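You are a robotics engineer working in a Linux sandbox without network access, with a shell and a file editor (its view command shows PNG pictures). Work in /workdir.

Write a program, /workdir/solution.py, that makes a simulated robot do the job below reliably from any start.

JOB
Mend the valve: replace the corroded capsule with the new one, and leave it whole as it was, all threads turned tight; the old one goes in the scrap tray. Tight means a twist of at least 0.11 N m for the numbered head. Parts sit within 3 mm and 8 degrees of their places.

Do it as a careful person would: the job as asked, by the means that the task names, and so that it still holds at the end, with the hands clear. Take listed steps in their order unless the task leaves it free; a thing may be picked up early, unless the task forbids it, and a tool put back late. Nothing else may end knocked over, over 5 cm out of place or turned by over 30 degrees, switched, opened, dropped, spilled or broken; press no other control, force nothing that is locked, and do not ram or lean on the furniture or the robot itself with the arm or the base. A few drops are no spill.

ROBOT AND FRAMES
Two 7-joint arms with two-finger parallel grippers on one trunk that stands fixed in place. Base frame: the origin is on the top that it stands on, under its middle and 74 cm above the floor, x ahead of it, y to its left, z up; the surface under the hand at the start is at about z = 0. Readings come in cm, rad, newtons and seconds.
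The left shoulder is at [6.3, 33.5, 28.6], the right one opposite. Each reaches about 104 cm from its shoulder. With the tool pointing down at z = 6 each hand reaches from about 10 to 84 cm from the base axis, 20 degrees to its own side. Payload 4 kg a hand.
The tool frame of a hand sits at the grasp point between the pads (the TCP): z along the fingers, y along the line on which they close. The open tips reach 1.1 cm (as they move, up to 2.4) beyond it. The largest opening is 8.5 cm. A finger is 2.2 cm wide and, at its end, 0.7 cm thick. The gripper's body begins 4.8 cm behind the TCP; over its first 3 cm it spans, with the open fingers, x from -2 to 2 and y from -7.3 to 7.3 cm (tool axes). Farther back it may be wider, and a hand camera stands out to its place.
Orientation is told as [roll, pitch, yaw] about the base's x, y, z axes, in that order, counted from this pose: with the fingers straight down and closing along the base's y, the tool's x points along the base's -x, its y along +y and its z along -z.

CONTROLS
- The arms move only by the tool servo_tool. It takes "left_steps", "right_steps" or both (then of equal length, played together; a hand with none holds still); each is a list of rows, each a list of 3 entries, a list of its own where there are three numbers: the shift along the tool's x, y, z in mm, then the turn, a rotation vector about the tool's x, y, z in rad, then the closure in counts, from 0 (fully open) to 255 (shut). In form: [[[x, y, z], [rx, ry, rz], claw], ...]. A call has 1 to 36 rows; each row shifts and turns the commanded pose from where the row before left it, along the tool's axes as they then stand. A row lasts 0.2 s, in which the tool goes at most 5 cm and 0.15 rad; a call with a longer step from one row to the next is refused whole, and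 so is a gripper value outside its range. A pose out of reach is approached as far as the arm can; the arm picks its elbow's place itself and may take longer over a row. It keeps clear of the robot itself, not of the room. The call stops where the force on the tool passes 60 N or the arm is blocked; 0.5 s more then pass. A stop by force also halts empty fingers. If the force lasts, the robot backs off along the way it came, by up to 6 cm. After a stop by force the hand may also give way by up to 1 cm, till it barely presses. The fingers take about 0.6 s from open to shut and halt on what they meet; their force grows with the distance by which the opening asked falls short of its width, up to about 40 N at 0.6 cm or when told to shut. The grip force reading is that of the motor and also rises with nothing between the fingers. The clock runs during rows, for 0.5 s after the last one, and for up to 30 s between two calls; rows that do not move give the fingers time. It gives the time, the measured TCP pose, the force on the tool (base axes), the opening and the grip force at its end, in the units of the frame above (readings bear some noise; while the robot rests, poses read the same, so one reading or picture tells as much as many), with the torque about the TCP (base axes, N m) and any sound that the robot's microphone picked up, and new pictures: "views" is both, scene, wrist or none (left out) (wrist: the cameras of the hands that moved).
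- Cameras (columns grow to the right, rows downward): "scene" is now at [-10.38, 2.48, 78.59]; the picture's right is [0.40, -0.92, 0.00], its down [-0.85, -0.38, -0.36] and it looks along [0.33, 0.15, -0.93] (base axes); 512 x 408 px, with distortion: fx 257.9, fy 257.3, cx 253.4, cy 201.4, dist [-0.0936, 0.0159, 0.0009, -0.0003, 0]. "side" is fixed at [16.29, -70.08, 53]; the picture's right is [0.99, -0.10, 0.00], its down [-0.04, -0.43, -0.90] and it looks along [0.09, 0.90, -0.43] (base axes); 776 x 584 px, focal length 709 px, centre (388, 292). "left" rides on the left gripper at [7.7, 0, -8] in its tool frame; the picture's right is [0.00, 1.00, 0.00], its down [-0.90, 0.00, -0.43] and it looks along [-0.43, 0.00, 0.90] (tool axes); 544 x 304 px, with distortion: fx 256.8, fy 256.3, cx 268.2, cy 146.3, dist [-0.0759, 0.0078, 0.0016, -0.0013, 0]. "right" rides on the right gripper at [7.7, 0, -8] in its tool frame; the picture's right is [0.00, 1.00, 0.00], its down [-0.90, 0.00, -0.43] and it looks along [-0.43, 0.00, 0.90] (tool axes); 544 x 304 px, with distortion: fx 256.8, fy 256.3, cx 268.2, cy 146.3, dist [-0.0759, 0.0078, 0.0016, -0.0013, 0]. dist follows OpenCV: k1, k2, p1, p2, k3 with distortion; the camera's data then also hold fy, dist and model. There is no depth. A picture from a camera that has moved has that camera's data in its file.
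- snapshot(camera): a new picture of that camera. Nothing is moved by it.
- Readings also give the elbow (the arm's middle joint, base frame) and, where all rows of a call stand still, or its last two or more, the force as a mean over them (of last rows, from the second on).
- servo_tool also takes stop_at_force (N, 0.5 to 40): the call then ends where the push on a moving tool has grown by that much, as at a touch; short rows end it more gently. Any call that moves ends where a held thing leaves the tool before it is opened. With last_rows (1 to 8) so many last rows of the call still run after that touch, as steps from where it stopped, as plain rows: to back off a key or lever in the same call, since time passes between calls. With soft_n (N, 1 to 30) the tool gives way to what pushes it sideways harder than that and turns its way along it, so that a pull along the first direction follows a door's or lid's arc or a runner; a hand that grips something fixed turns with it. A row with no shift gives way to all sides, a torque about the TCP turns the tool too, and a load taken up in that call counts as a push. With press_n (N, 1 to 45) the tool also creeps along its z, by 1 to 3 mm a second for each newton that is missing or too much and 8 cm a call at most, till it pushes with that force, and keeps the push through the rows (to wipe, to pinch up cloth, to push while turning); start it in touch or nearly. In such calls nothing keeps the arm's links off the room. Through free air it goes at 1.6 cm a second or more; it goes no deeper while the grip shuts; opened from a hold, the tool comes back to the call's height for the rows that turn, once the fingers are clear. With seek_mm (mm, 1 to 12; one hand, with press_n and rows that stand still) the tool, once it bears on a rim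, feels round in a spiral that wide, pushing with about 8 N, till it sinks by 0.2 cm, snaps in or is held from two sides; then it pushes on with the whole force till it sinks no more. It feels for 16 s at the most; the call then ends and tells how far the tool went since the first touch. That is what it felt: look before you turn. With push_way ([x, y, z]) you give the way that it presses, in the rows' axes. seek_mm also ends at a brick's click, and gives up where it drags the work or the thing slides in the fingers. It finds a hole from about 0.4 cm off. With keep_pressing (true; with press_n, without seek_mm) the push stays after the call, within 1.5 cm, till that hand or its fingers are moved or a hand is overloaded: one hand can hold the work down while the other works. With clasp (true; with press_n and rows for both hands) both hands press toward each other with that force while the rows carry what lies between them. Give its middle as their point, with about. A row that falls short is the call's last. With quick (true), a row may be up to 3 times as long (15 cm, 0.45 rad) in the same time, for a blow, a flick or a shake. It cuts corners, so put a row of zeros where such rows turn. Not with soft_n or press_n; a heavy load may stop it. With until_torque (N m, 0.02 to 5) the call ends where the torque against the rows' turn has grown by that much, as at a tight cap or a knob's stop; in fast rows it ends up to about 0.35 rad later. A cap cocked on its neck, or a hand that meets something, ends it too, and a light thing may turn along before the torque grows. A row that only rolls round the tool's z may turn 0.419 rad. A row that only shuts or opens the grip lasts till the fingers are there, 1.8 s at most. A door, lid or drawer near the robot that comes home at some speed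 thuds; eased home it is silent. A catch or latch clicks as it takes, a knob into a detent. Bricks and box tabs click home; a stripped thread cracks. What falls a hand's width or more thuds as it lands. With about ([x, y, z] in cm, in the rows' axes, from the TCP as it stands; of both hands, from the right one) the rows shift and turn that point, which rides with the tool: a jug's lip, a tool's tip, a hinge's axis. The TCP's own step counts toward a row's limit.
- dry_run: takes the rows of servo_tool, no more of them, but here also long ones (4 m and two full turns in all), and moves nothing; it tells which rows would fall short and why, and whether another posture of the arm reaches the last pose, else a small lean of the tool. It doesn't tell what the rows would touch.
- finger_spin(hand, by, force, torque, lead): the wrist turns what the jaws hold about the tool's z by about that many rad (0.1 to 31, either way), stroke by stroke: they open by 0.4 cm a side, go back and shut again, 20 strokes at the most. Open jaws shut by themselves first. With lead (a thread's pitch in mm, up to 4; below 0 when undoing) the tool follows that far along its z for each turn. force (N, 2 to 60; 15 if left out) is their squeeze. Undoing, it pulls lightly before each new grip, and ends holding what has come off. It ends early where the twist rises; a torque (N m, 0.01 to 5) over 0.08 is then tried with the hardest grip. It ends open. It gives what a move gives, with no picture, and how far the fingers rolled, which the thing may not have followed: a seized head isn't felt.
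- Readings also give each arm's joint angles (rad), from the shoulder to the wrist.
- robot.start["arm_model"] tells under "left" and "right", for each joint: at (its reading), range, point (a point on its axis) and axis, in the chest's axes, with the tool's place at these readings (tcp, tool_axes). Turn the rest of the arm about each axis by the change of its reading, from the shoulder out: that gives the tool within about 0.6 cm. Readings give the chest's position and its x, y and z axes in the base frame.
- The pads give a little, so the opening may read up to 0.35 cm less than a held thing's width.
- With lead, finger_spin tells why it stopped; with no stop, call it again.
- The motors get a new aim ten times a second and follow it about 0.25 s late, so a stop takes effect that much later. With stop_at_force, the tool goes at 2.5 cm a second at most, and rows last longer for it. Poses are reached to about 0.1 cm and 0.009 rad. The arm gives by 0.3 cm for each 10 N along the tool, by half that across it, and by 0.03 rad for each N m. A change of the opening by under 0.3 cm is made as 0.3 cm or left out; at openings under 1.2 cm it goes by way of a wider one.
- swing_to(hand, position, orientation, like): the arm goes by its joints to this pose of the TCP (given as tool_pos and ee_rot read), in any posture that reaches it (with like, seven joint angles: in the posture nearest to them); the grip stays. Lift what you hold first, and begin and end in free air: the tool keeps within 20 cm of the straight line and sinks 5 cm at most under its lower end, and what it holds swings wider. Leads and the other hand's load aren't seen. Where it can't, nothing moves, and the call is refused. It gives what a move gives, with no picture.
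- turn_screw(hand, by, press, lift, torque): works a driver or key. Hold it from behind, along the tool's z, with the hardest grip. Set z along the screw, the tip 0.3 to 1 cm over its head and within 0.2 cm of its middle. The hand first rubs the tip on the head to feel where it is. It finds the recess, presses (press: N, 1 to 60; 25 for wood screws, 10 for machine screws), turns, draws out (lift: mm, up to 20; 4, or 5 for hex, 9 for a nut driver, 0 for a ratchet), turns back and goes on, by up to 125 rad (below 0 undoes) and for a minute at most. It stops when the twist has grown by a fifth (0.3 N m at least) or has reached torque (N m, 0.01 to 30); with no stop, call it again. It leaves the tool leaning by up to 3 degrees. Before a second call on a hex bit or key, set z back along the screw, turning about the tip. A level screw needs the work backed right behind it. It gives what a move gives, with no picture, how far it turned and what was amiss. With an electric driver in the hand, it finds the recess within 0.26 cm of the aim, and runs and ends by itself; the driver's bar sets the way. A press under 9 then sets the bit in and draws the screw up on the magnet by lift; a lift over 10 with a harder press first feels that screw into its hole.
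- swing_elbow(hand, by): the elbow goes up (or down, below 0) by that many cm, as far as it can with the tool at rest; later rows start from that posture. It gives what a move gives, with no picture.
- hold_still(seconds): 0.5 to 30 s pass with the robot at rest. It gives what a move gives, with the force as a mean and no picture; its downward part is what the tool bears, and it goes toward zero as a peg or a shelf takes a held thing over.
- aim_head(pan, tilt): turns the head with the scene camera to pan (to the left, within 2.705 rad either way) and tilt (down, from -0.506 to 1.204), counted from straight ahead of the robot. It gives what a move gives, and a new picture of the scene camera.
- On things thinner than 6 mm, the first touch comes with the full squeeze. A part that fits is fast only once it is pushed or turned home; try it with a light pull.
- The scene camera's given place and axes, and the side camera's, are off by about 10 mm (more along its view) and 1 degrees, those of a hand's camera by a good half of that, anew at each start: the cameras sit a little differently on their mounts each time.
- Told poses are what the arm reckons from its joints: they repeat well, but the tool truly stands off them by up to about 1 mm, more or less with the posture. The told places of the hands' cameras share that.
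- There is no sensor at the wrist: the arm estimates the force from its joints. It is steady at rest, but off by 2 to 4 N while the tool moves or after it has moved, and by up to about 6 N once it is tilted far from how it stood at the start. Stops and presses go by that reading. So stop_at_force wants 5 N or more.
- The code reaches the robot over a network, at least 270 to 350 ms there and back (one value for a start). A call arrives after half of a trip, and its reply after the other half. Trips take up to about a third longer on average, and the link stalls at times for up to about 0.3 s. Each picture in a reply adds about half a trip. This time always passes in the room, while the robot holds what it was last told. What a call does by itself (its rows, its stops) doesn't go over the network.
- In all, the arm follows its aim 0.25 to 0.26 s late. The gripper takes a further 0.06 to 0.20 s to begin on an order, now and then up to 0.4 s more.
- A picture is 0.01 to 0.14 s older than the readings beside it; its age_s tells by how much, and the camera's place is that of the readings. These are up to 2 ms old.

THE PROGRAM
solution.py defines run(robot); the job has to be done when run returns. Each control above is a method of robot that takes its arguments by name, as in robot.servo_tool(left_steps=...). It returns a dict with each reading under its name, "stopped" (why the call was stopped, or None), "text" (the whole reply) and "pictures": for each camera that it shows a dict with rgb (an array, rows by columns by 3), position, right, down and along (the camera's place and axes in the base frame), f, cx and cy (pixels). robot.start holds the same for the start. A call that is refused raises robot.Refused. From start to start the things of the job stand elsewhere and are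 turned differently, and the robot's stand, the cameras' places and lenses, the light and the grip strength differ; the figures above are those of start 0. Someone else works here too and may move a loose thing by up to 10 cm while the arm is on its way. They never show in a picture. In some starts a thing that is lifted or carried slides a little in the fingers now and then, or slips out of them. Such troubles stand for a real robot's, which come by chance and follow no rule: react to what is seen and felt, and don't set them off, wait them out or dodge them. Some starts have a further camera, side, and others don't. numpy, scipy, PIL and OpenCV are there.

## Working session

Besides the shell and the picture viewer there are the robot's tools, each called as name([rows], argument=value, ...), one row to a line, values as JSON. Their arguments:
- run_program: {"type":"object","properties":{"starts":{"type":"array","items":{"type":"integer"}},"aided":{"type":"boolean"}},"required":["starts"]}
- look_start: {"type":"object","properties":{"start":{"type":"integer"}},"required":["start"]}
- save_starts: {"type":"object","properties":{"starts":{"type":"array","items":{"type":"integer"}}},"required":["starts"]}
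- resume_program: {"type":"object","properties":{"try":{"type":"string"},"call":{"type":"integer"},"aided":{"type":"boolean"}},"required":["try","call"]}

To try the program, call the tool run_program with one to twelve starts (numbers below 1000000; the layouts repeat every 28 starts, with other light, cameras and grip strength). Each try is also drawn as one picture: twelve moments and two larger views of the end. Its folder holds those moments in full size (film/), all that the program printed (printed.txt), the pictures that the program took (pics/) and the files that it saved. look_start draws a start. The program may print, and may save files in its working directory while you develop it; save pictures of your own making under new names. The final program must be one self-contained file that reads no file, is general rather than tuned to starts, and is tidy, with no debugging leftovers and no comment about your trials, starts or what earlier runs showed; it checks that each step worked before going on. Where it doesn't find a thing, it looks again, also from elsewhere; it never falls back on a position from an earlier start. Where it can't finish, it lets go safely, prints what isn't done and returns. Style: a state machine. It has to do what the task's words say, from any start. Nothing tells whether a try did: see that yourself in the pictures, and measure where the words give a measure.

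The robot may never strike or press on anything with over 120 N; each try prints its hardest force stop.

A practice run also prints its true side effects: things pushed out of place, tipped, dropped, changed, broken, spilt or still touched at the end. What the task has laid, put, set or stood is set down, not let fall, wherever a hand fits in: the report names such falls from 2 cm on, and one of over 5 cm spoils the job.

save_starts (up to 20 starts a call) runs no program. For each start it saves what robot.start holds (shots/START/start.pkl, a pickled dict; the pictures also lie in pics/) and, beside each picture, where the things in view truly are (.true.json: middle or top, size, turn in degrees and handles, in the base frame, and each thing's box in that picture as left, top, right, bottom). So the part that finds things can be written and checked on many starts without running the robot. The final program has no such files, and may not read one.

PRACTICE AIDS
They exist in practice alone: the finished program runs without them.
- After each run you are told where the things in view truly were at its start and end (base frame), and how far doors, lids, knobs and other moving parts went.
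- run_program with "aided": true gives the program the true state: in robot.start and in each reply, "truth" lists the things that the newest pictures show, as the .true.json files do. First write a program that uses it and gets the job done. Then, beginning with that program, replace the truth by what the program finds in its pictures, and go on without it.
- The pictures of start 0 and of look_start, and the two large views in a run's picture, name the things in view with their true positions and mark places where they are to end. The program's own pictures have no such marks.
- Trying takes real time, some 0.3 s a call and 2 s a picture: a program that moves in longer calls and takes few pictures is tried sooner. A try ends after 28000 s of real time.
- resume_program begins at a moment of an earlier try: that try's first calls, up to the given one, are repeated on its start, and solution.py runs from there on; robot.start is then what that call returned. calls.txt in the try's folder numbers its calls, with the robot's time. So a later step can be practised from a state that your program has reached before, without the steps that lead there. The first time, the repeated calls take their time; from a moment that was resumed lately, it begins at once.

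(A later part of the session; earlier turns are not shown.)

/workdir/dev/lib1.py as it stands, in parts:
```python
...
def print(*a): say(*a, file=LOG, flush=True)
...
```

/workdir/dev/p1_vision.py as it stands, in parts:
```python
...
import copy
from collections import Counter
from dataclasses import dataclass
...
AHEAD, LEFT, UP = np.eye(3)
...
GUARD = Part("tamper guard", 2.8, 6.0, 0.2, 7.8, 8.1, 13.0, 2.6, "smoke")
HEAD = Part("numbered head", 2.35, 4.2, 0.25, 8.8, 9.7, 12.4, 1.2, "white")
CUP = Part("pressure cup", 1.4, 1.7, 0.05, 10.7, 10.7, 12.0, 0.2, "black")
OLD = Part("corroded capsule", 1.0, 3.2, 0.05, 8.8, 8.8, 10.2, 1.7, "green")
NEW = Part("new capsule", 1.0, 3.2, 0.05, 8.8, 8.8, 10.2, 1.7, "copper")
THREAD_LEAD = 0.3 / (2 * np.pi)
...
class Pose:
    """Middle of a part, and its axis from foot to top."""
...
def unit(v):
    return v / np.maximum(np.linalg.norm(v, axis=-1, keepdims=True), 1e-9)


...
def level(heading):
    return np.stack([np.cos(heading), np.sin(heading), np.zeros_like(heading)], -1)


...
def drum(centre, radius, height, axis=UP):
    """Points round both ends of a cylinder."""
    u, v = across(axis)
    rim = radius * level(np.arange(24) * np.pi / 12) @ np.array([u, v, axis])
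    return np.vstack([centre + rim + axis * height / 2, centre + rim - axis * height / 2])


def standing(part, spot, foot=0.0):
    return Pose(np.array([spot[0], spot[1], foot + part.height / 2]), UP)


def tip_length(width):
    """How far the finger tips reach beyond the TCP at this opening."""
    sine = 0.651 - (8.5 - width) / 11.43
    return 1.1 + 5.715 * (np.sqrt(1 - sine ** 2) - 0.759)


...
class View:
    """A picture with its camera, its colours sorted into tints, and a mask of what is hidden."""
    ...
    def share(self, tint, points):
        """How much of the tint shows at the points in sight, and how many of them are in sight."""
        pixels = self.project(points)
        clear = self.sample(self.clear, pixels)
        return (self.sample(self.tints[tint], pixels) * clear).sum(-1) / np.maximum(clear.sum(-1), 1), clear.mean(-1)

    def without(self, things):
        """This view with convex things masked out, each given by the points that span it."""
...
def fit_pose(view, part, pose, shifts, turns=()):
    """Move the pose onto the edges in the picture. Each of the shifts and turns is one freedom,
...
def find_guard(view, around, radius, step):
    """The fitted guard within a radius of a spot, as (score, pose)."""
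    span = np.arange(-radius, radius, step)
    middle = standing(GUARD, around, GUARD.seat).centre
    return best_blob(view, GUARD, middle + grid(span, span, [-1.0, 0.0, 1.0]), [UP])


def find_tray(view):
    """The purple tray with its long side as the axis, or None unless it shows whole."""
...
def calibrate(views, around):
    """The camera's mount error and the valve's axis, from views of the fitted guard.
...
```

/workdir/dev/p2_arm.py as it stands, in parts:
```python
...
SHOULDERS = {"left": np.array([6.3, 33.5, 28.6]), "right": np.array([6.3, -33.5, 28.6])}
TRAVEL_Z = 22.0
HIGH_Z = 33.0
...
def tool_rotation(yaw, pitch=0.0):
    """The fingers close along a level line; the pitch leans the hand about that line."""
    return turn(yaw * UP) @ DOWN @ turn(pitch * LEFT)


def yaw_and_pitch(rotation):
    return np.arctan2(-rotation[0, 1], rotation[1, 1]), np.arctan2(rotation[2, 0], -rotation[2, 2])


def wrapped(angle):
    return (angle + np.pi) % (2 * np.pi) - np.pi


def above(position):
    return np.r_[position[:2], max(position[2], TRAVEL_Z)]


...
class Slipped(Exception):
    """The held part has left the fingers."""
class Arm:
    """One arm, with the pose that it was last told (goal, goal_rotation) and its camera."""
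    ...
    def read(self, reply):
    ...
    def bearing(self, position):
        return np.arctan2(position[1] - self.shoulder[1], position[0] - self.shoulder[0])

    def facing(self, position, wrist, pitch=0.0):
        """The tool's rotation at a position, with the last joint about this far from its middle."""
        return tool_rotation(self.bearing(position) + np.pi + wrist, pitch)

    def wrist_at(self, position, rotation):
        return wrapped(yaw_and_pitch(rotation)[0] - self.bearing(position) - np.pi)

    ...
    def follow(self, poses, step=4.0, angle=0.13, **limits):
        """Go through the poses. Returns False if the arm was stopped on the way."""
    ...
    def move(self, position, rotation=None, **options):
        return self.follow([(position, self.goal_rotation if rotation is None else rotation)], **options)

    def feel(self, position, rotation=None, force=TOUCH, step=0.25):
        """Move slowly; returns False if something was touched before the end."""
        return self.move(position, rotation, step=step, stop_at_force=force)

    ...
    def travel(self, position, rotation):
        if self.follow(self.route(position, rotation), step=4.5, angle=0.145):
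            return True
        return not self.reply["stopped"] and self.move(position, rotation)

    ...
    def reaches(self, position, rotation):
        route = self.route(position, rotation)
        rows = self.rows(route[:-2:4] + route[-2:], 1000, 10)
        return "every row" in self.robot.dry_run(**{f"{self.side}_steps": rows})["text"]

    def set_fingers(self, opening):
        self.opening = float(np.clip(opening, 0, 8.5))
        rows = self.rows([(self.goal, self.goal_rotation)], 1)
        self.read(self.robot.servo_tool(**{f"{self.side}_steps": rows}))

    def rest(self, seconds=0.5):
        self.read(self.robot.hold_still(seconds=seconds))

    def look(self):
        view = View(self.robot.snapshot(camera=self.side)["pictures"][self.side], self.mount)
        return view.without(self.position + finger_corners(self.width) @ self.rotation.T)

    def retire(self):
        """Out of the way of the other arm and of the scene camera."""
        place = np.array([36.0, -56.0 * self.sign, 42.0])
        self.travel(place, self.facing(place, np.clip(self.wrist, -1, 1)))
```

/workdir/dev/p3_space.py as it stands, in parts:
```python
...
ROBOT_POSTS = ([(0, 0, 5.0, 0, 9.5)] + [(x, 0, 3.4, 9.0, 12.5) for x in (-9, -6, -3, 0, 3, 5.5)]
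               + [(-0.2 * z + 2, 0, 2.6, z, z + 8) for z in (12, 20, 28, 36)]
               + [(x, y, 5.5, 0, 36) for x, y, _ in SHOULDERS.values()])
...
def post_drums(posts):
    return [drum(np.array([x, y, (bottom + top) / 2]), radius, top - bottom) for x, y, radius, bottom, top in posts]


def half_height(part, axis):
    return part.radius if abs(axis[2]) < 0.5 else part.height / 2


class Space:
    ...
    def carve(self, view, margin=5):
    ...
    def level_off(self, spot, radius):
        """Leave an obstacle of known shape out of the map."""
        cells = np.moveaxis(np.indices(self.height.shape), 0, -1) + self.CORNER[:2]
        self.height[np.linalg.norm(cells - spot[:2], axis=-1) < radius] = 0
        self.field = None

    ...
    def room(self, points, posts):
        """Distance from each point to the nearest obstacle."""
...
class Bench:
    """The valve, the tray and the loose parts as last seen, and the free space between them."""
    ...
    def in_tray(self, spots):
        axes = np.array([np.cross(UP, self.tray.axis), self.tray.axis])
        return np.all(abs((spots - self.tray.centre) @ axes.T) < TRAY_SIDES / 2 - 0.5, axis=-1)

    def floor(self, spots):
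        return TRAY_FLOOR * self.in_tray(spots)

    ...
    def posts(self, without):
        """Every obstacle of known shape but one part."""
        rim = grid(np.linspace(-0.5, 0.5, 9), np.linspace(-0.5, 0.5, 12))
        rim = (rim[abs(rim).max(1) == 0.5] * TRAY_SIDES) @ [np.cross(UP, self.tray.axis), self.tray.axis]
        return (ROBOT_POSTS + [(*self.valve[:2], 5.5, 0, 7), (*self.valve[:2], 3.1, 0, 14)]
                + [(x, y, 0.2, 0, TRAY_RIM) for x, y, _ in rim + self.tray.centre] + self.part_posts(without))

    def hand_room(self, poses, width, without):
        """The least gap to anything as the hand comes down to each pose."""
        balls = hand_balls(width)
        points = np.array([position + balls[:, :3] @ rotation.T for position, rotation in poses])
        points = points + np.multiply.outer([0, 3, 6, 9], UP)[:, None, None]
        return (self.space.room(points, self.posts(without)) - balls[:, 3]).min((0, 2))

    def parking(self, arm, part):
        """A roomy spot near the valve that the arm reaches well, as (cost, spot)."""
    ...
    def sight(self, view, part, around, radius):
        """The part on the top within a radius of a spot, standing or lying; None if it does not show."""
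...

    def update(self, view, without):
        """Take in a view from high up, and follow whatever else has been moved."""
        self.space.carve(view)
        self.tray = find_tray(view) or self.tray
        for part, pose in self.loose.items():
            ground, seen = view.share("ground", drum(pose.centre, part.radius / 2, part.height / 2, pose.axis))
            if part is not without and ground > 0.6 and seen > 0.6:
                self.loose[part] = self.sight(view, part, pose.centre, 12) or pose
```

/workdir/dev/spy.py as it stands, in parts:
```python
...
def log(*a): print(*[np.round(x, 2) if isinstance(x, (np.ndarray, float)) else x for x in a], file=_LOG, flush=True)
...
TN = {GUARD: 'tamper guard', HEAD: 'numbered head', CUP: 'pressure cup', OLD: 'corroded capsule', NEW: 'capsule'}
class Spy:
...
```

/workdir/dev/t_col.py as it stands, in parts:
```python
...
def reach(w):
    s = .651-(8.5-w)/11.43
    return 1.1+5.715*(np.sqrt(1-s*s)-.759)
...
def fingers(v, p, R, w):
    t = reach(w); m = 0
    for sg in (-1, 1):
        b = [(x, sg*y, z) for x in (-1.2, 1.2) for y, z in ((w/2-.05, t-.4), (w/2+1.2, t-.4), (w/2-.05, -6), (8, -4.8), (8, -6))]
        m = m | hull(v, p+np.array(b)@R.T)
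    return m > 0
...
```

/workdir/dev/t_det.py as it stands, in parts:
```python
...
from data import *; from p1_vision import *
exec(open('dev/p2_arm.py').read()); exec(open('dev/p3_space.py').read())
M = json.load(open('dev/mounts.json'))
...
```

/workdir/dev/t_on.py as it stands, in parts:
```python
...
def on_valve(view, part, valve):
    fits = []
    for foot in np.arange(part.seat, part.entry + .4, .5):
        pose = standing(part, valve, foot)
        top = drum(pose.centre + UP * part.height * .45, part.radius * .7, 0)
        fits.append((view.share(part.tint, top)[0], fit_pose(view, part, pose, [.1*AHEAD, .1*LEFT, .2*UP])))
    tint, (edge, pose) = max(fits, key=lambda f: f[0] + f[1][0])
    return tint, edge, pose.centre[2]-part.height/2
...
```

```bash
cd /workdir && python - <<'EOF'
s = open('dev/p3_space.py').read()
s = s.replace('''    def update(self, view, without):''', '''    def on_valve(self, view, part):
        """Whether the part shows on the valve, seated or not."""
        for foot in np.arange(part.seat, part.entry + 0.4, 0.5):
            pose = standing(part, self.valve, foot)
            tint, _ = view.share(part.tint, drum(pose.centre + 0.45 * part.height * UP, 0.7 * part.radius, 0))
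            if tint > 0.5 and tint + fit_pose(view, part, pose, 0.15 * np.eye(3))[0] > 1.2:
                return True
        return False

    def update(self, view, without):''')
open('dev/p3_space.py','w').write(s)
EOF
cat > dev/p4_job.py <<'EOF'


# ---------------------------------------------------------------- the job

MENDED = [NEW, CUP, HEAD, GUARD]
WRISTS = np.linspace(-2.2, 2.2, 23)
PITCH_RANGE = (-0.6, 1.2)
STROKE = 1.4
TIGHT = 0.2
MOST_VISITS = 10
# Sideways shifts, in the tool's axes, with which a part is offered to its seat.
OFFERS = np.vstack([np.zeros((2, 3)), 0.13 * level(np.arange(6) * np.pi * 2 / 3 + np.arange(6) // 3 * np.pi / 3),
                    0.26 * level(np.arange(8) * np.pi * 3 / 4)])


class State(Enum):
    SURVEY = auto()     # find the valve, the tray and the new capsule, and set the cameras right
    CHOOSE = auto()     # decide which part comes next
    TAKE = auto()       # grip the topmost part on the valve and draw it off
    UNSCREW = auto()
    FIND = auto()       # look for a loose part
    PICK = auto()       # pick a loose part up
    PARK = auto()       # set the held part down on a free spot
    SCRAP = auto()      # set the old capsule down in the tray
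    FIT = auto()        # set the held part on the valve
    SCREW = auto()
    SNAP = auto()
    RECOVER = auto()    # a part is not where it should be
    INSPECT = auto()    # a last look at the work
    DONE = auto()


class Stuck(Exception):
    """The job cannot be carried on."""


def grasp_point(part, pose, rotation, downs=(-UP,)):
    """The TCP for a grip whose pads stay clear of the top with each of the downs facing it."""
    tip = pose.centre
    for down in downs:
        endwise = abs(down @ pose.axis) > 0.5
        lean = abs(down @ rotation[:, 0])
        bare = part.bare if endwise and lean < 0.05 else 0.25 + 1.1 * lean
        tip = tip + down * min((part.height / 2 if endwise else part.radius) - bare, 0.9)
    return tip - tip_length(2 * part.radius) * rotation[:, 2]


class Job:
    def __init__(self, robot):
        self.robot = robot
        self.arm, self.spare = (Arm(robot, side) for side in SHOULDERS)
        self.bench = Bench()
        self.fitted = [OLD, CUP, HEAD, GUARD]
        self.part = None            # the part being dealt with
        self.held = None            # its pose in the tool's axes while it is in the fingers
        self.turned = Counter()     # how far each part has been turned since the start

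    def run(self):
        state, visits = State.SURVEY, Counter()
        try:
            while state is not State.DONE:
                visits[state, self.part] += 1
                if visits[state, self.part] > MOST_VISITS:
                    raise Stuck(f"step {state.name} keeps failing")
                try:
                    state = getattr(self, state.name.lower())()
                except Slipped:
                    state = State.RECOVER
            print("The valve is mended, and the corroded capsule is in the scrap tray.")
        except (Stuck, self.robot.Refused) as reason:
            print(f"Stopped: {reason}. Not done: {'; '.join(self.undone())}.")
        self.stand_down()

    def scrapped(self):
        return OLD in self.bench.loose and self.bench.in_tray(self.bench.loose[OLD].centre)

    def undone(self):
        steps = [] if self.scrapped() else ["put the corroded capsule in the scrap tray"]
        steps += [f"fit the {part.name}" for part in MENDED if OLD in self.fitted or part not in self.fitted]
        return steps or ["the last inspection"]

    def stand_down(self):
        """Set down whatever is still held, and take the hand away."""
        with suppress(Stuck, Slipped, self.robot.Refused):
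            if self.held and self.part not in self.fitted:
                self.arm.rise()
                self.park()
        with suppress(Slipped, self.robot.Refused):
            if self.held:
                self.arm.feel(self.arm.goal * [1, 1, 0], step=0.4)
                self.release()
            self.arm.retire()

    # ---- handling

    def use(self, arm):
        if arm is not self.arm:
            self.arm.retire()
            self.arm, self.spare = arm, self.arm

    def look_down(self, spot, height, wrist):
        """A view from about over the spot, as near as the hand comes with ease."""
        arm = self.arm
        place = np.array([np.clip(spot[0], 14, 42), spot[1], height])
        place += level(arm.bearing(place)) * max(29 - np.linalg.norm((place - arm.shoulder)[:2]), 0)
        arm.travel(place, arm.facing(place, wrist))
        return arm.look()

    def at_valve(self, foot, wrist):
        """The hand's pose for a grip on the part with its foot this high on the valve."""
        rotation = self.arm.facing(self.arm.valve, wrist)
        return grasp_point(self.part, standing(self.part, self.arm.valve, foot), rotation), rotation

    def carrying_to(self, centre, rotation):
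        return centre - rotation @ self.held.centre, rotation

    def held_pose(self):
        return Pose(self.arm.position + self.arm.rotation @ self.held.centre, self.arm.rotation @ self.held.axis)

    def hold(self, pose):
        self.held = Pose((pose.centre - self.arm.position) @ self.arm.rotation, pose.axis @ self.arm.rotation)

    def check_grip(self):
        if not -0.45 < self.arm.width - 2 * self.part.radius < 0.3:
            raise Slipped()

    def grip(self, pose, squeeze=0.75):
        self.arm.set_fingers(2 * self.part.radius - squeeze)
        self.check_grip()
        self.hold(pose)
        self.held.centre[1] = 0
        self.turned[self.part] -= yaw_and_pitch(self.arm.rotation)[0]

    def release(self):
        if self.held:
            self.turned[self.part] += yaw_and_pitch(self.arm.rotation)[0]
        self.held = None
        self.arm.set_fingers(2 * self.part.radius + 1.5)

    def measure_held(self, way, shifts):
        """See how far the part sits along one way from where it is thought to be in the fingers."""
        self.check_grip()
        view, pose = self.arm.look(), self.held_pose()
        fits = [fit_pose(view, self.part, Pose(pose.centre + shift * way, pose.axis), [0.3 * way]) for shift in shifts]
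        edge, pose = max(fits, key=lambda fit: fit[0])
        if edge > 0.35:
            self.hold(pose)

    def measure_slide(self):
        self.measure_held(-UP, np.arange(-0.8, 1.7, 0.4))

    def best_pose(self, options, least_room):
        """Of these (position, rotation, cost), the best one that has room and is in reach."""
        arm = self.arm
        rooms = self.bench.hand_room([option[:2] for option in options], 2 * self.part.radius + 1.5, self.part)
        wrists = np.array([arm.wrist_at(*option[:2]) for option in options])
        costs = [option[2] for option in options] + 3 * np.maximum(1.2 - rooms, 0) + 0.15 * abs(wrists - arm.ease)
        usable = [options[i][:2] for i in np.argsort(costs) if rooms[i] > least_room and abs(wrists[i]) < 2.3]
        return next((pose for pose in usable[:60] if arm.reaches(*pose)), None)

    def grasps(self, pose):
        """Ways to grip the loose part. Those that let it be stood up, or fitted at once, cost least."""
        part, options = self.part, []
        if pose.lying:
            yaws = np.arctan2(pose.axis[1], pose.axis[0]) + np.array([0, np.pi])
        else:
            yaws = self.arm.bearing(pose.centre) + np.pi + WRISTS
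        for yaw in yaws:
            for pitch in (0, 0.2, -0.2, 0.35, -0.35, 0.55, 0.8):
                rotation = tool_rotation(yaw, pitch)
                cost = 2 * abs(pitch) + 2 * (pitch != 0) + 6 * (pose.lying and part is not OLD)
                options.append((grasp_point(part, pose, rotation), rotation, cost))
            for pitch, side in ((1.05, -1), (-0.45, 1)) if pose.lying and part is not OLD else ():
                rotation, down = tool_rotation(yaw, pitch), side * level(yaw)
                options.append((grasp_point(part, pose, rotation, (-UP, down)), rotation, 0.5 * (pitch < 0)))
        return options

    def set_down(self, spot, still_free):
        """Stand the held part on the spot, or lay it there if the grip allows no better."""
        arm, part, bench = self.arm, self.part, self.bench
        lean = np.arctan2(self.held.axis[0], -self.held.axis[2])
        pitches = [wrapped(lean + quarters * np.pi / 2) for quarters in (0, 2, 1, -1)]
        pitch = next(pitch for pitch in pitches if PITCH_RANGE[0] < pitch < PITCH_RANGE[1])
        centre = spot + UP * (bench.floor(spot) + half_height(part, tool_rotation(0, pitch) @ self.held.axis))
        options = [(*self.carrying_to(centre, arm.facing(spot, wrist, pitch)), 0) for wrist in WRISTS]
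        target = self.best_pose(options, -1.0)
        if not target or not arm.travel(above(target[0]), target[1]):
            bench.shunned.append(spot)
            return False
        self.check_grip()
        bench.update(arm.look(), part)
        if not still_free():
            return False
        if not arm.feel(target[0] + 2.2 * UP, step=0.5) or arm.feel(target[0] - 1.3 * UP):
            bench.shunned.append(spot)
            arm.rise()
            return False
        self.check_grip()
        bench.loose[part] = Pose(centre, self.held_pose().axis)
        self.release()
        arm.rise()
        return True

    def confirm_loose(self):
        """See that the part is where it was set down."""
        spot = self.bench.loose[self.part].centre
        seen = self.bench.sight(self.arm.look(), self.part, spot, 4)
        self.bench.loose[self.part] = seen or self.bench.loose[self.part]
        return State.CHOOSE if seen else State.FIND

    def shows_on_valve(self, part):
        views = (self.look_down(self.arm.valve, TRAVEL_Z, wrist * self.arm.ease) for wrist in (1, -1))
        return any(self.bench.on_valve(view, part) for view in views)

    def stroke(self, foot, wrist, lead=THREAD_LEAD, **limits):
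        """Turn the hand about the valve to a wrist angle; returns the height of the head's foot after it."""
        start = self.arm.wrist
        wrists = np.linspace(start, wrist, 5)[1:]
        self.arm.follow([self.at_valve(foot + lead * (angle - start), angle) for angle in wrists], **limits)
        return float(np.clip(foot + lead * (self.arm.wrist - start), HEAD.seat, HEAD.rest))

    def regrip_head(self, foot, wrist, squeeze):
        self.stroke(foot, wrist, lead=0)
        self.grip(standing(HEAD, self.arm.valve, foot), squeeze)

    def lifts_freely(self):
        return self.arm.feel(self.arm.goal + 0.5 * UP, force=8, step=0.1)

    # ---- states

    def survey(self):
        bench = self.bench
        for arm in (self.spare, self.arm):
            arm.retire()
        for pan, tilt in ((0, 1.2), (0.5, 1.1), (-0.5, 1.1), (0, 0.9)):
            view = View(self.robot.aim_head(pan=pan, tilt=tilt)["pictures"]["scene"])
            bench.space.carve(view, margin=17)
            bench.tray = find_tray(view) or bench.tray
            score, guard = find_guard(view.without(post_drums(ROBOT_POSTS)), [25, 0], 30, 0.6)
            if score > 0.55:
                break
        around = guard.centre if score > 0.55 else self.search_valve()
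        views = []
        for arm in sorted((self.arm, self.spare), key=lambda arm: np.linalg.norm(arm.shoulder - around)):
            self.use(arm)
            views += self.set_camera_right(around)
            if arm.valve is None:
                return State.SURVEY
            around = bench.valve = arm.valve
        for view in views:
            bench.space.carve(view)
            bench.tray = find_tray(view) or bench.tray
        if not bench.tray:
            return State.SURVEY
        for x, y, radius, _, _ in ROBOT_POSTS + [(*bench.valve[:2], 5.5, 0, 0)]:
            bench.space.level_off(np.array([x, y]), radius + 2)
        sightings = (bench.sight(view, NEW, bench.valve, 30) for view in reversed(views))
        if seen := next(filter(None, sightings), None):
            bench.loose[NEW] = seen
        return State.CHOOSE

    def search_valve(self):
        for y in (0, -15, 15):
            score, guard = find_guard(self.look_down([25, y], 40, 0), [25, y], 25, 0.5)
            if score > 0.6:
                return guard.centre
        raise Stuck("the valve is not to be seen")

    def set_camera_right(self, around):
        """Look at the guard from all sides, ever closer, to learn the camera's mount and the valve's axis."""
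        arm, views = self.arm, []
        arm.valve = None
        score, guard = find_guard(self.look_down(around, HIGH_Z, 0), around, 6, 0.3)
        if score < 0.5:
            return []
        valve = guard.centre * [1, 1, 0]
        for stations in ([(HIGH_Z, 0, 2), (HIGH_Z, 0, -2), (TRAVEL_Z, 6, -2), (TRAVEL_Z, 6, 2)],
                         [(16.5, 0, 1.6), (16.5, 0, arm.ease), (16.5, 0, -1.6)]):
            for height, outward, wrist in stations:
                views.append(self.look_down(valve + outward * level(arm.bearing(valve)), height, wrist))
            mount, valve, misfit = calibrate(views, valve)
            if not misfit < 1.0:
                return []
        arm.mount, arm.valve = mount, valve
        return views

    def choose(self):
        if OLD in self.fitted:
            self.part = self.fitted[-1]
            return State.TAKE
        if self.scrapped() and self.fitted == MENDED:
            return State.INSPECT
        self.part = MENDED[len(self.fitted)] if self.scrapped() else OLD
        return State.PICK if self.part in self.bench.loose else State.FIND

    def take(self):
        part, bench = self.part, self.bench

        def cost(arm):
            tray_cost = 2 * max(27 - np.linalg.norm((bench.tray.centre - arm.shoulder)[:2]), 0)
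            return (tray_cost if part is OLD else bench.parking(arm, part)[0]) + 4 * (arm is self.spare)

        self.use(min((self.arm, self.spare), key=cost))
        arm = self.arm
        self.release()
        position, rotation = self.at_valve(part.seat, -STROKE if part is HEAD else arm.ease)
        if not (arm.travel(above(position), rotation) and arm.feel(position, step=0.5)):
            return State.RECOVER
        self.grip(standing(part, arm.valve, part.seat))
        if part is HEAD:
            return State.UNSCREW
        return self.draw_off()

    def unscrew(self):
        foot = HEAD.seat
        for _ in range(12):
            foot = self.stroke(foot, STROKE)
            if self.lifts_freely():
                return self.draw_off()
            self.release()
            self.regrip_head(foot, -STROKE, 0.75)
        raise Stuck("the numbered head does not come off")

    def draw_off(self):
        arm, part = self.arm, self.part
        if not arm.move(arm.goal + 2.5 * UP, step=0.25):
            return State.RECOVER
        self.fitted = [other for other in self.fitted if other is not part]
        arm.rise()
        self.measure_slide()
        if self.bench.on_valve(arm.look(), part):
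            return State.RECOVER
        return State.SCRAP if part is OLD else State.PARK

    def find(self):
        part, bench = self.part, self.bench
        last = bench.loose.pop(part).centre if part in bench.loose else bench.valve
        stations = [(last, TRAVEL_Z, 13), (last, HIGH_Z, 30)]
        stations += [(bench.valve + [x, y, 0], HIGH_Z, 30) for x, y in ((0, -22), (0, 22), (14, 0), (-9, 0))]
        for spot, height, radius in stations:
            for wrist in (0, 2, -2):
                view = self.look_down(spot, height, wrist * self.arm.sign)
                bench.update(view, part)
                if seen := bench.sight(view, part, spot, radius):
                    bench.loose[part] = seen
                    return State.CHOOSE if part is OLD else State.PICK
        if self.shows_on_valve(part):
            return State.TAKE
        raise Stuck(f"the {part.name} is not to be seen")

    def plan_grasp(self, pose):
        for least_room in (0.0, -1.5):
            for arm in sorted((self.arm, self.spare), key=lambda arm: np.linalg.norm(
                    (pose.centre - arm.shoulder)[:2]) < 22):
                self.use(arm)
                if grasp := self.best_pose(self.grasps(pose), least_room):
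                    return grasp
        raise Stuck(f"the {self.part.name} is out of reach")

    def pick(self):
        part, bench = self.part, self.bench
        pose = bench.loose[part]
        position, rotation = self.plan_grasp(pose)
        arm = self.arm
        self.release()
        arm.travel(above(position), rotation)
        view = arm.look()
        bench.update(view, part)
        seen = bench.sight(view, part, pose.centre, 13) or pose
        for rise, slack in ((2 * pose.centre[2] + 1.0, 1.2), (0, 0.7)):
            shift = seen.centre - pose.centre
            bench.loose[part] = seen
            if np.linalg.norm(shift) > slack or abs(seen.axis @ pose.axis) < 0.98:
                arm.rise()
                return State.PICK
            position, pose = position + shift, seen
            arrived = arm.feel(position + rise * UP, step=0.5 if rise else 0.3)
            if arrived and rise:
                seen = bench.sight(arm.look(), part, pose.centre, 4)
            if not (arrived and seen):
                bench.misses.append(pose.centre * [1, 1, 0])
                arm.rise()
                return State.FIND
        self.grip(pose)
        sideways = unit(rotation[:, 0] * [1, 1, 0])
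        self.measure_held(sideways, (-0.4, 0, 0.4))
        if abs((self.held_pose().centre - pose.centre) @ sideways) > 0.6:
            return State.RECOVER
        arm.move(arm.goal + 2 * UP, step=0.5)
        arm.rise()
        self.check_grip()
        if part is OLD:
            return State.SCRAP
        return State.FIT if self.held.axis[2] < -0.995 else State.PARK

    def park(self):
        arm, part, bench = self.arm, self.part, self.bench
        cost, spot = bench.parking(arm, part)
        before = bench.space.room(spot, bench.posts(part))
        if self.set_down(spot, lambda: bench.space.room(spot, bench.posts(part)) > before - 1):
            return self.confirm_loose()
        return State.PARK

    def scrap(self):
        bench = self.bench
        spot = bench.tray.centre
        if self.set_down(spot, lambda: np.linalg.norm(bench.tray.centre - spot) < 1):
            return self.confirm_loose()
        return State.SCRAP if np.linalg.norm(bench.tray.centre - spot) >= 1 else State.PARK

    def fit(self):
        arm, part = self.arm, self.part
        wrist = arm.ease
        if part is HEAD:
            wrist = np.clip(wrapped(-self.turned[HEAD] - arm.bearing(arm.valve) - np.pi), -0.8, 2.0)
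        rotation = arm.facing(arm.valve, wrist)

        def offered(foot, shift=np.zeros(3)):
            return self.carrying_to(standing(part, arm.valve + rotation @ shift, foot).centre, rotation)

        arm.travel(*offered(part.entry + 2.2))
        for shift in OFFERS:
            self.measure_slide()
            arm.move(*offered(part.entry + 0.4, shift), step=0.8)
            arm.heard = ""
            arm.feel(*offered(part.rest - 0.8, shift))
            self.check_grip()
            foot = self.held_pose().centre[2] - part.height / 2
            if foot < part.rest + 0.5 and (part is not HEAD or self.thread_takes(wrist)):
                self.bench.loose.pop(part, None)
                self.release()
                return {HEAD: State.SCREW, GUARD: State.SNAP}.get(part) or self.confirm_fitted()
            arm.move(*offered(part.entry + 1.2, shift), step=0.8)
        arm.rise()
        return State.PARK

    def thread_takes(self, wrist):
        """Start the head with a short turn, and try it with a light pull."""
        arm = self.arm
        arm.move(arm.goal - THREAD_LEAD * UP, arm.facing(arm.valve, wrist - 1.0), until_torque=0.3)
        return not self.lifts_freely()

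    def confirm_fitted(self):
        self.arm.rise()
        if not self.shows_on_valve(self.part):
            return State.RECOVER
        self.fitted.append(self.part)
        return State.CHOOSE

    def screw(self):
        """Turn the head home. A light grip slips before the twist can do harm."""
        arm, foot, squeeze = self.arm, HEAD.rest - THREAD_LEAD, 0.4
        for _ in range(12):
            if foot <= HEAD.seat:
                squeeze = min(squeeze + 0.1, 0.75)
            self.regrip_head(foot, STROKE, squeeze)
            foot = self.stroke(foot, -STROKE, until_torque=0.3)
            arm.rest()
            loaded = arm.moment[2]
            self.release()
            if loaded - arm.moment[2] > TIGHT:
                return self.confirm_fitted() if foot < HEAD.seat + 0.2 else State.RECOVER
        return State.RECOVER

    def snap(self):
        """Press on the guard's top until its catch is heard."""
        arm = self.arm
        top = arm.valve + UP * (GUARD.seat + GUARD.height + tip_length(0))
        arm.move(top + 1.5 * UP)
        arm.set_fingers(0)
        arm.feel(top - 0.5 * UP)
        for _ in range(12):
            if "snap" in arm.heard or arm.force[2] > 48:
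                break
            arm.move(arm.goal - 0.2 * UP, step=0.1)
        arm.move(top + 1.5 * UP, step=0.5)
        if "snap" not in arm.heard:
            return State.RECOVER
        self.release()
        return self.confirm_fitted()

    def recover(self):
        """Let go, and see whether the part is on the valve or must be looked for."""
        arm, part = self.arm, self.part
        self.release()
        arm.rise()
        arm.rest(2)
        self.fitted = [other for other in self.fitted if other is not part]
        self.bench.loose[part] = standing(part, arm.goal)
        if self.shows_on_valve(part):
            del self.bench.loose[part]
            self.fitted += [part] if part is OLD or OLD in self.fitted else []
            return State.TAKE
        return State.FIND

    def inspect(self):
        self.part = OLD
        self.bench.update(self.look_down(self.bench.tray.centre, TRAVEL_Z, self.arm.ease), OLD)
        if self.confirm_loose() is State.FIND:
            return State.FIND
        return State.DONE if self.scrapped() else State.CHOOSE


def run(robot):
    Job(robot).run()
EOF
sed -i 's/^from collections import Counter$/from collections import Counter\nfrom contextlib import suppress/' dev/p1_vision.py
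cat > dev/hook.py <<'EOF'
import time as _time, traceback as _tb
def _tp(part):
    t = TR.get(TN[part]); return None if t is None else np.array(t['centre'], float)
def _wrap(cls, name, after):
    f = getattr(cls, name)
    def g(self, *a, **k):
        t0 = _time.process_time(); r = f(self, *a, **k); after(self, r, *a, **k); return r
    setattr(cls, name, g)
def _state(name):
    f = getattr(Job, name)
    def g(self):
        log('==', self.robot.n, name.upper(), self.part.name if self.part else '', self.arm.side, self.arm.reply.get('clock'))
        PATH.append(name[:4] + (':' + self.part.name.split()[0][:3] if self.part and name in ('reco', 'recover', 'find') else ''))
        return f(self)
    setattr(Job, name, g)
PATH = []
for _s in State:
    if _s is not State.DONE: _state(_s.name.lower())
def _a(self, r, view, part, around, radius):
    t = _tp(part)
    log('   sight', part.name, radius, None if r is None else np.r_[r.centre, r.axis], 'err', None if r is None or t is None else r.centre - t)
_wrap(Bench, 'sight', _a)
def _a(self, r, way, shifts):
    t = _tp(self.part)
    log('   held', self.held.centre, self.held.axis, 'err', None if t is None else (self.held_pose().centre - t) @ self.arm.rotation)
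_wrap(Job, 'measure_held', _a)
_wrap(Job, 'set_camera_right', lambda self, r, around: log('   cal', self.arm.side, self.arm.mount, self.arm.valve, None if self.arm.valve is None or _tp(GUARD) is None else (self.arm.valve - _tp(GUARD))[:2]))
_wrap(Bench, 'on_valve', lambda self, r, view, part: log('   on_valve', part.name, r))
def _a(self, r, options, least):
    log('   plan', least, None if r is None else (np.round(r[0], 1), round(self.arm.wrist_at(*r), 2), round(yaw_and_pitch(r[1])[1], 2), np.round(self.bench.hand_room([r], 2*self.part.radius+1.5, self.part), 1)), 'call', self.robot.n)
_wrap(Job, 'best_pose', _a)
_rel = Job.release
def _release(self):
    m = self.arm.moment[2]; h = self.held; foot = self.held_pose().centre - [0, 0, self.part.height/2] if h else None
    _rel(self)
    if h: log('   release', foot, 'twist', m - self.arm.moment[2], 'wrist', self.arm.wrist)
Job.release = _release
def run(robot):
    robot = Spy(robot)
    try: Job(robot).run()
    except Exception: print(_tb.format_exc()[-900:])
    log('END', robot.last.get('clock'), _time.process_time())
    print(' '.join(PATH).replace('choo ', ''))
EOF
cat > dev/mk.sh <<'EOF'
#!/bin/sh
cd /workdir
cat dev/p1_vision.py dev/p2_arm.py dev/p3_space.py dev/p4_job.py > final.py
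if [ "$1" = final ]; then cp final.py solution.py; else cat final.py dev/spy.py dev/hook.py $1 > solution.py; fi
python -c "import ast,sys; ast.parse(open('solution.py').read()); print(len(open('final.py').readlines()), 'lines')"
EOF
chmod +x dev/mk.sh; dev/mk.sh
```

```text
1150 lines
```

run_program(starts=[0], aided=true)

```text
start 0: the program ran to its end; ended at 1879 s after 735 calls; force stops 0; side effects: none; picture: runs/023_start0/film.png
truly, at the start (base frame, cm): capsule middle [31.3, 9.0, 1.6], turned -56.0 degrees; numbered head middle [23.0, 9.0, 10.9], turned -90.0 degrees; tamper guard middle [23.0, 9.0, 10.8], turned -90.0 degrees; scrap top [18.2, -3.4, 0.4], turned -100.0 degrees; leaflet middle [56.0, -2.5, 13.3], turned -77.0 degrees; black lead plug middle [29.6, 41.4, 0.7], turned 180.0 degrees; white lead middle [24.6, 37.0, 0.3]; white lead plug middle [24.8, 48.5, 0.7], turned 0.0 degrees; white lead plug middle [24.8, 25.6, 0.7], turned -180.0 degrees; scrap tray middle [18.2, -3.4, 1.1], turned -100.0 degrees; grey lead plug middle [24.8, 57.3, 0.7], turned 180.0 degrees; yellow lead plug middle [20.0, 29.7, 0.7], turned 180.0 degrees
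truly, at the end (base frame, cm): 
Stopped: the numbered head is not to be seen. Not done: fit the numbered head; fit the tamper guard.
surv take park take unsc park take park take scra pick fit pick fit pick fit scre reco:num take unsc park pick fit scre reco:num take unsc park pick fit scre reco:num take unsc park pick reco:num find:num pick pick pick park find:num pick find:num pick find:num pick find:num
```

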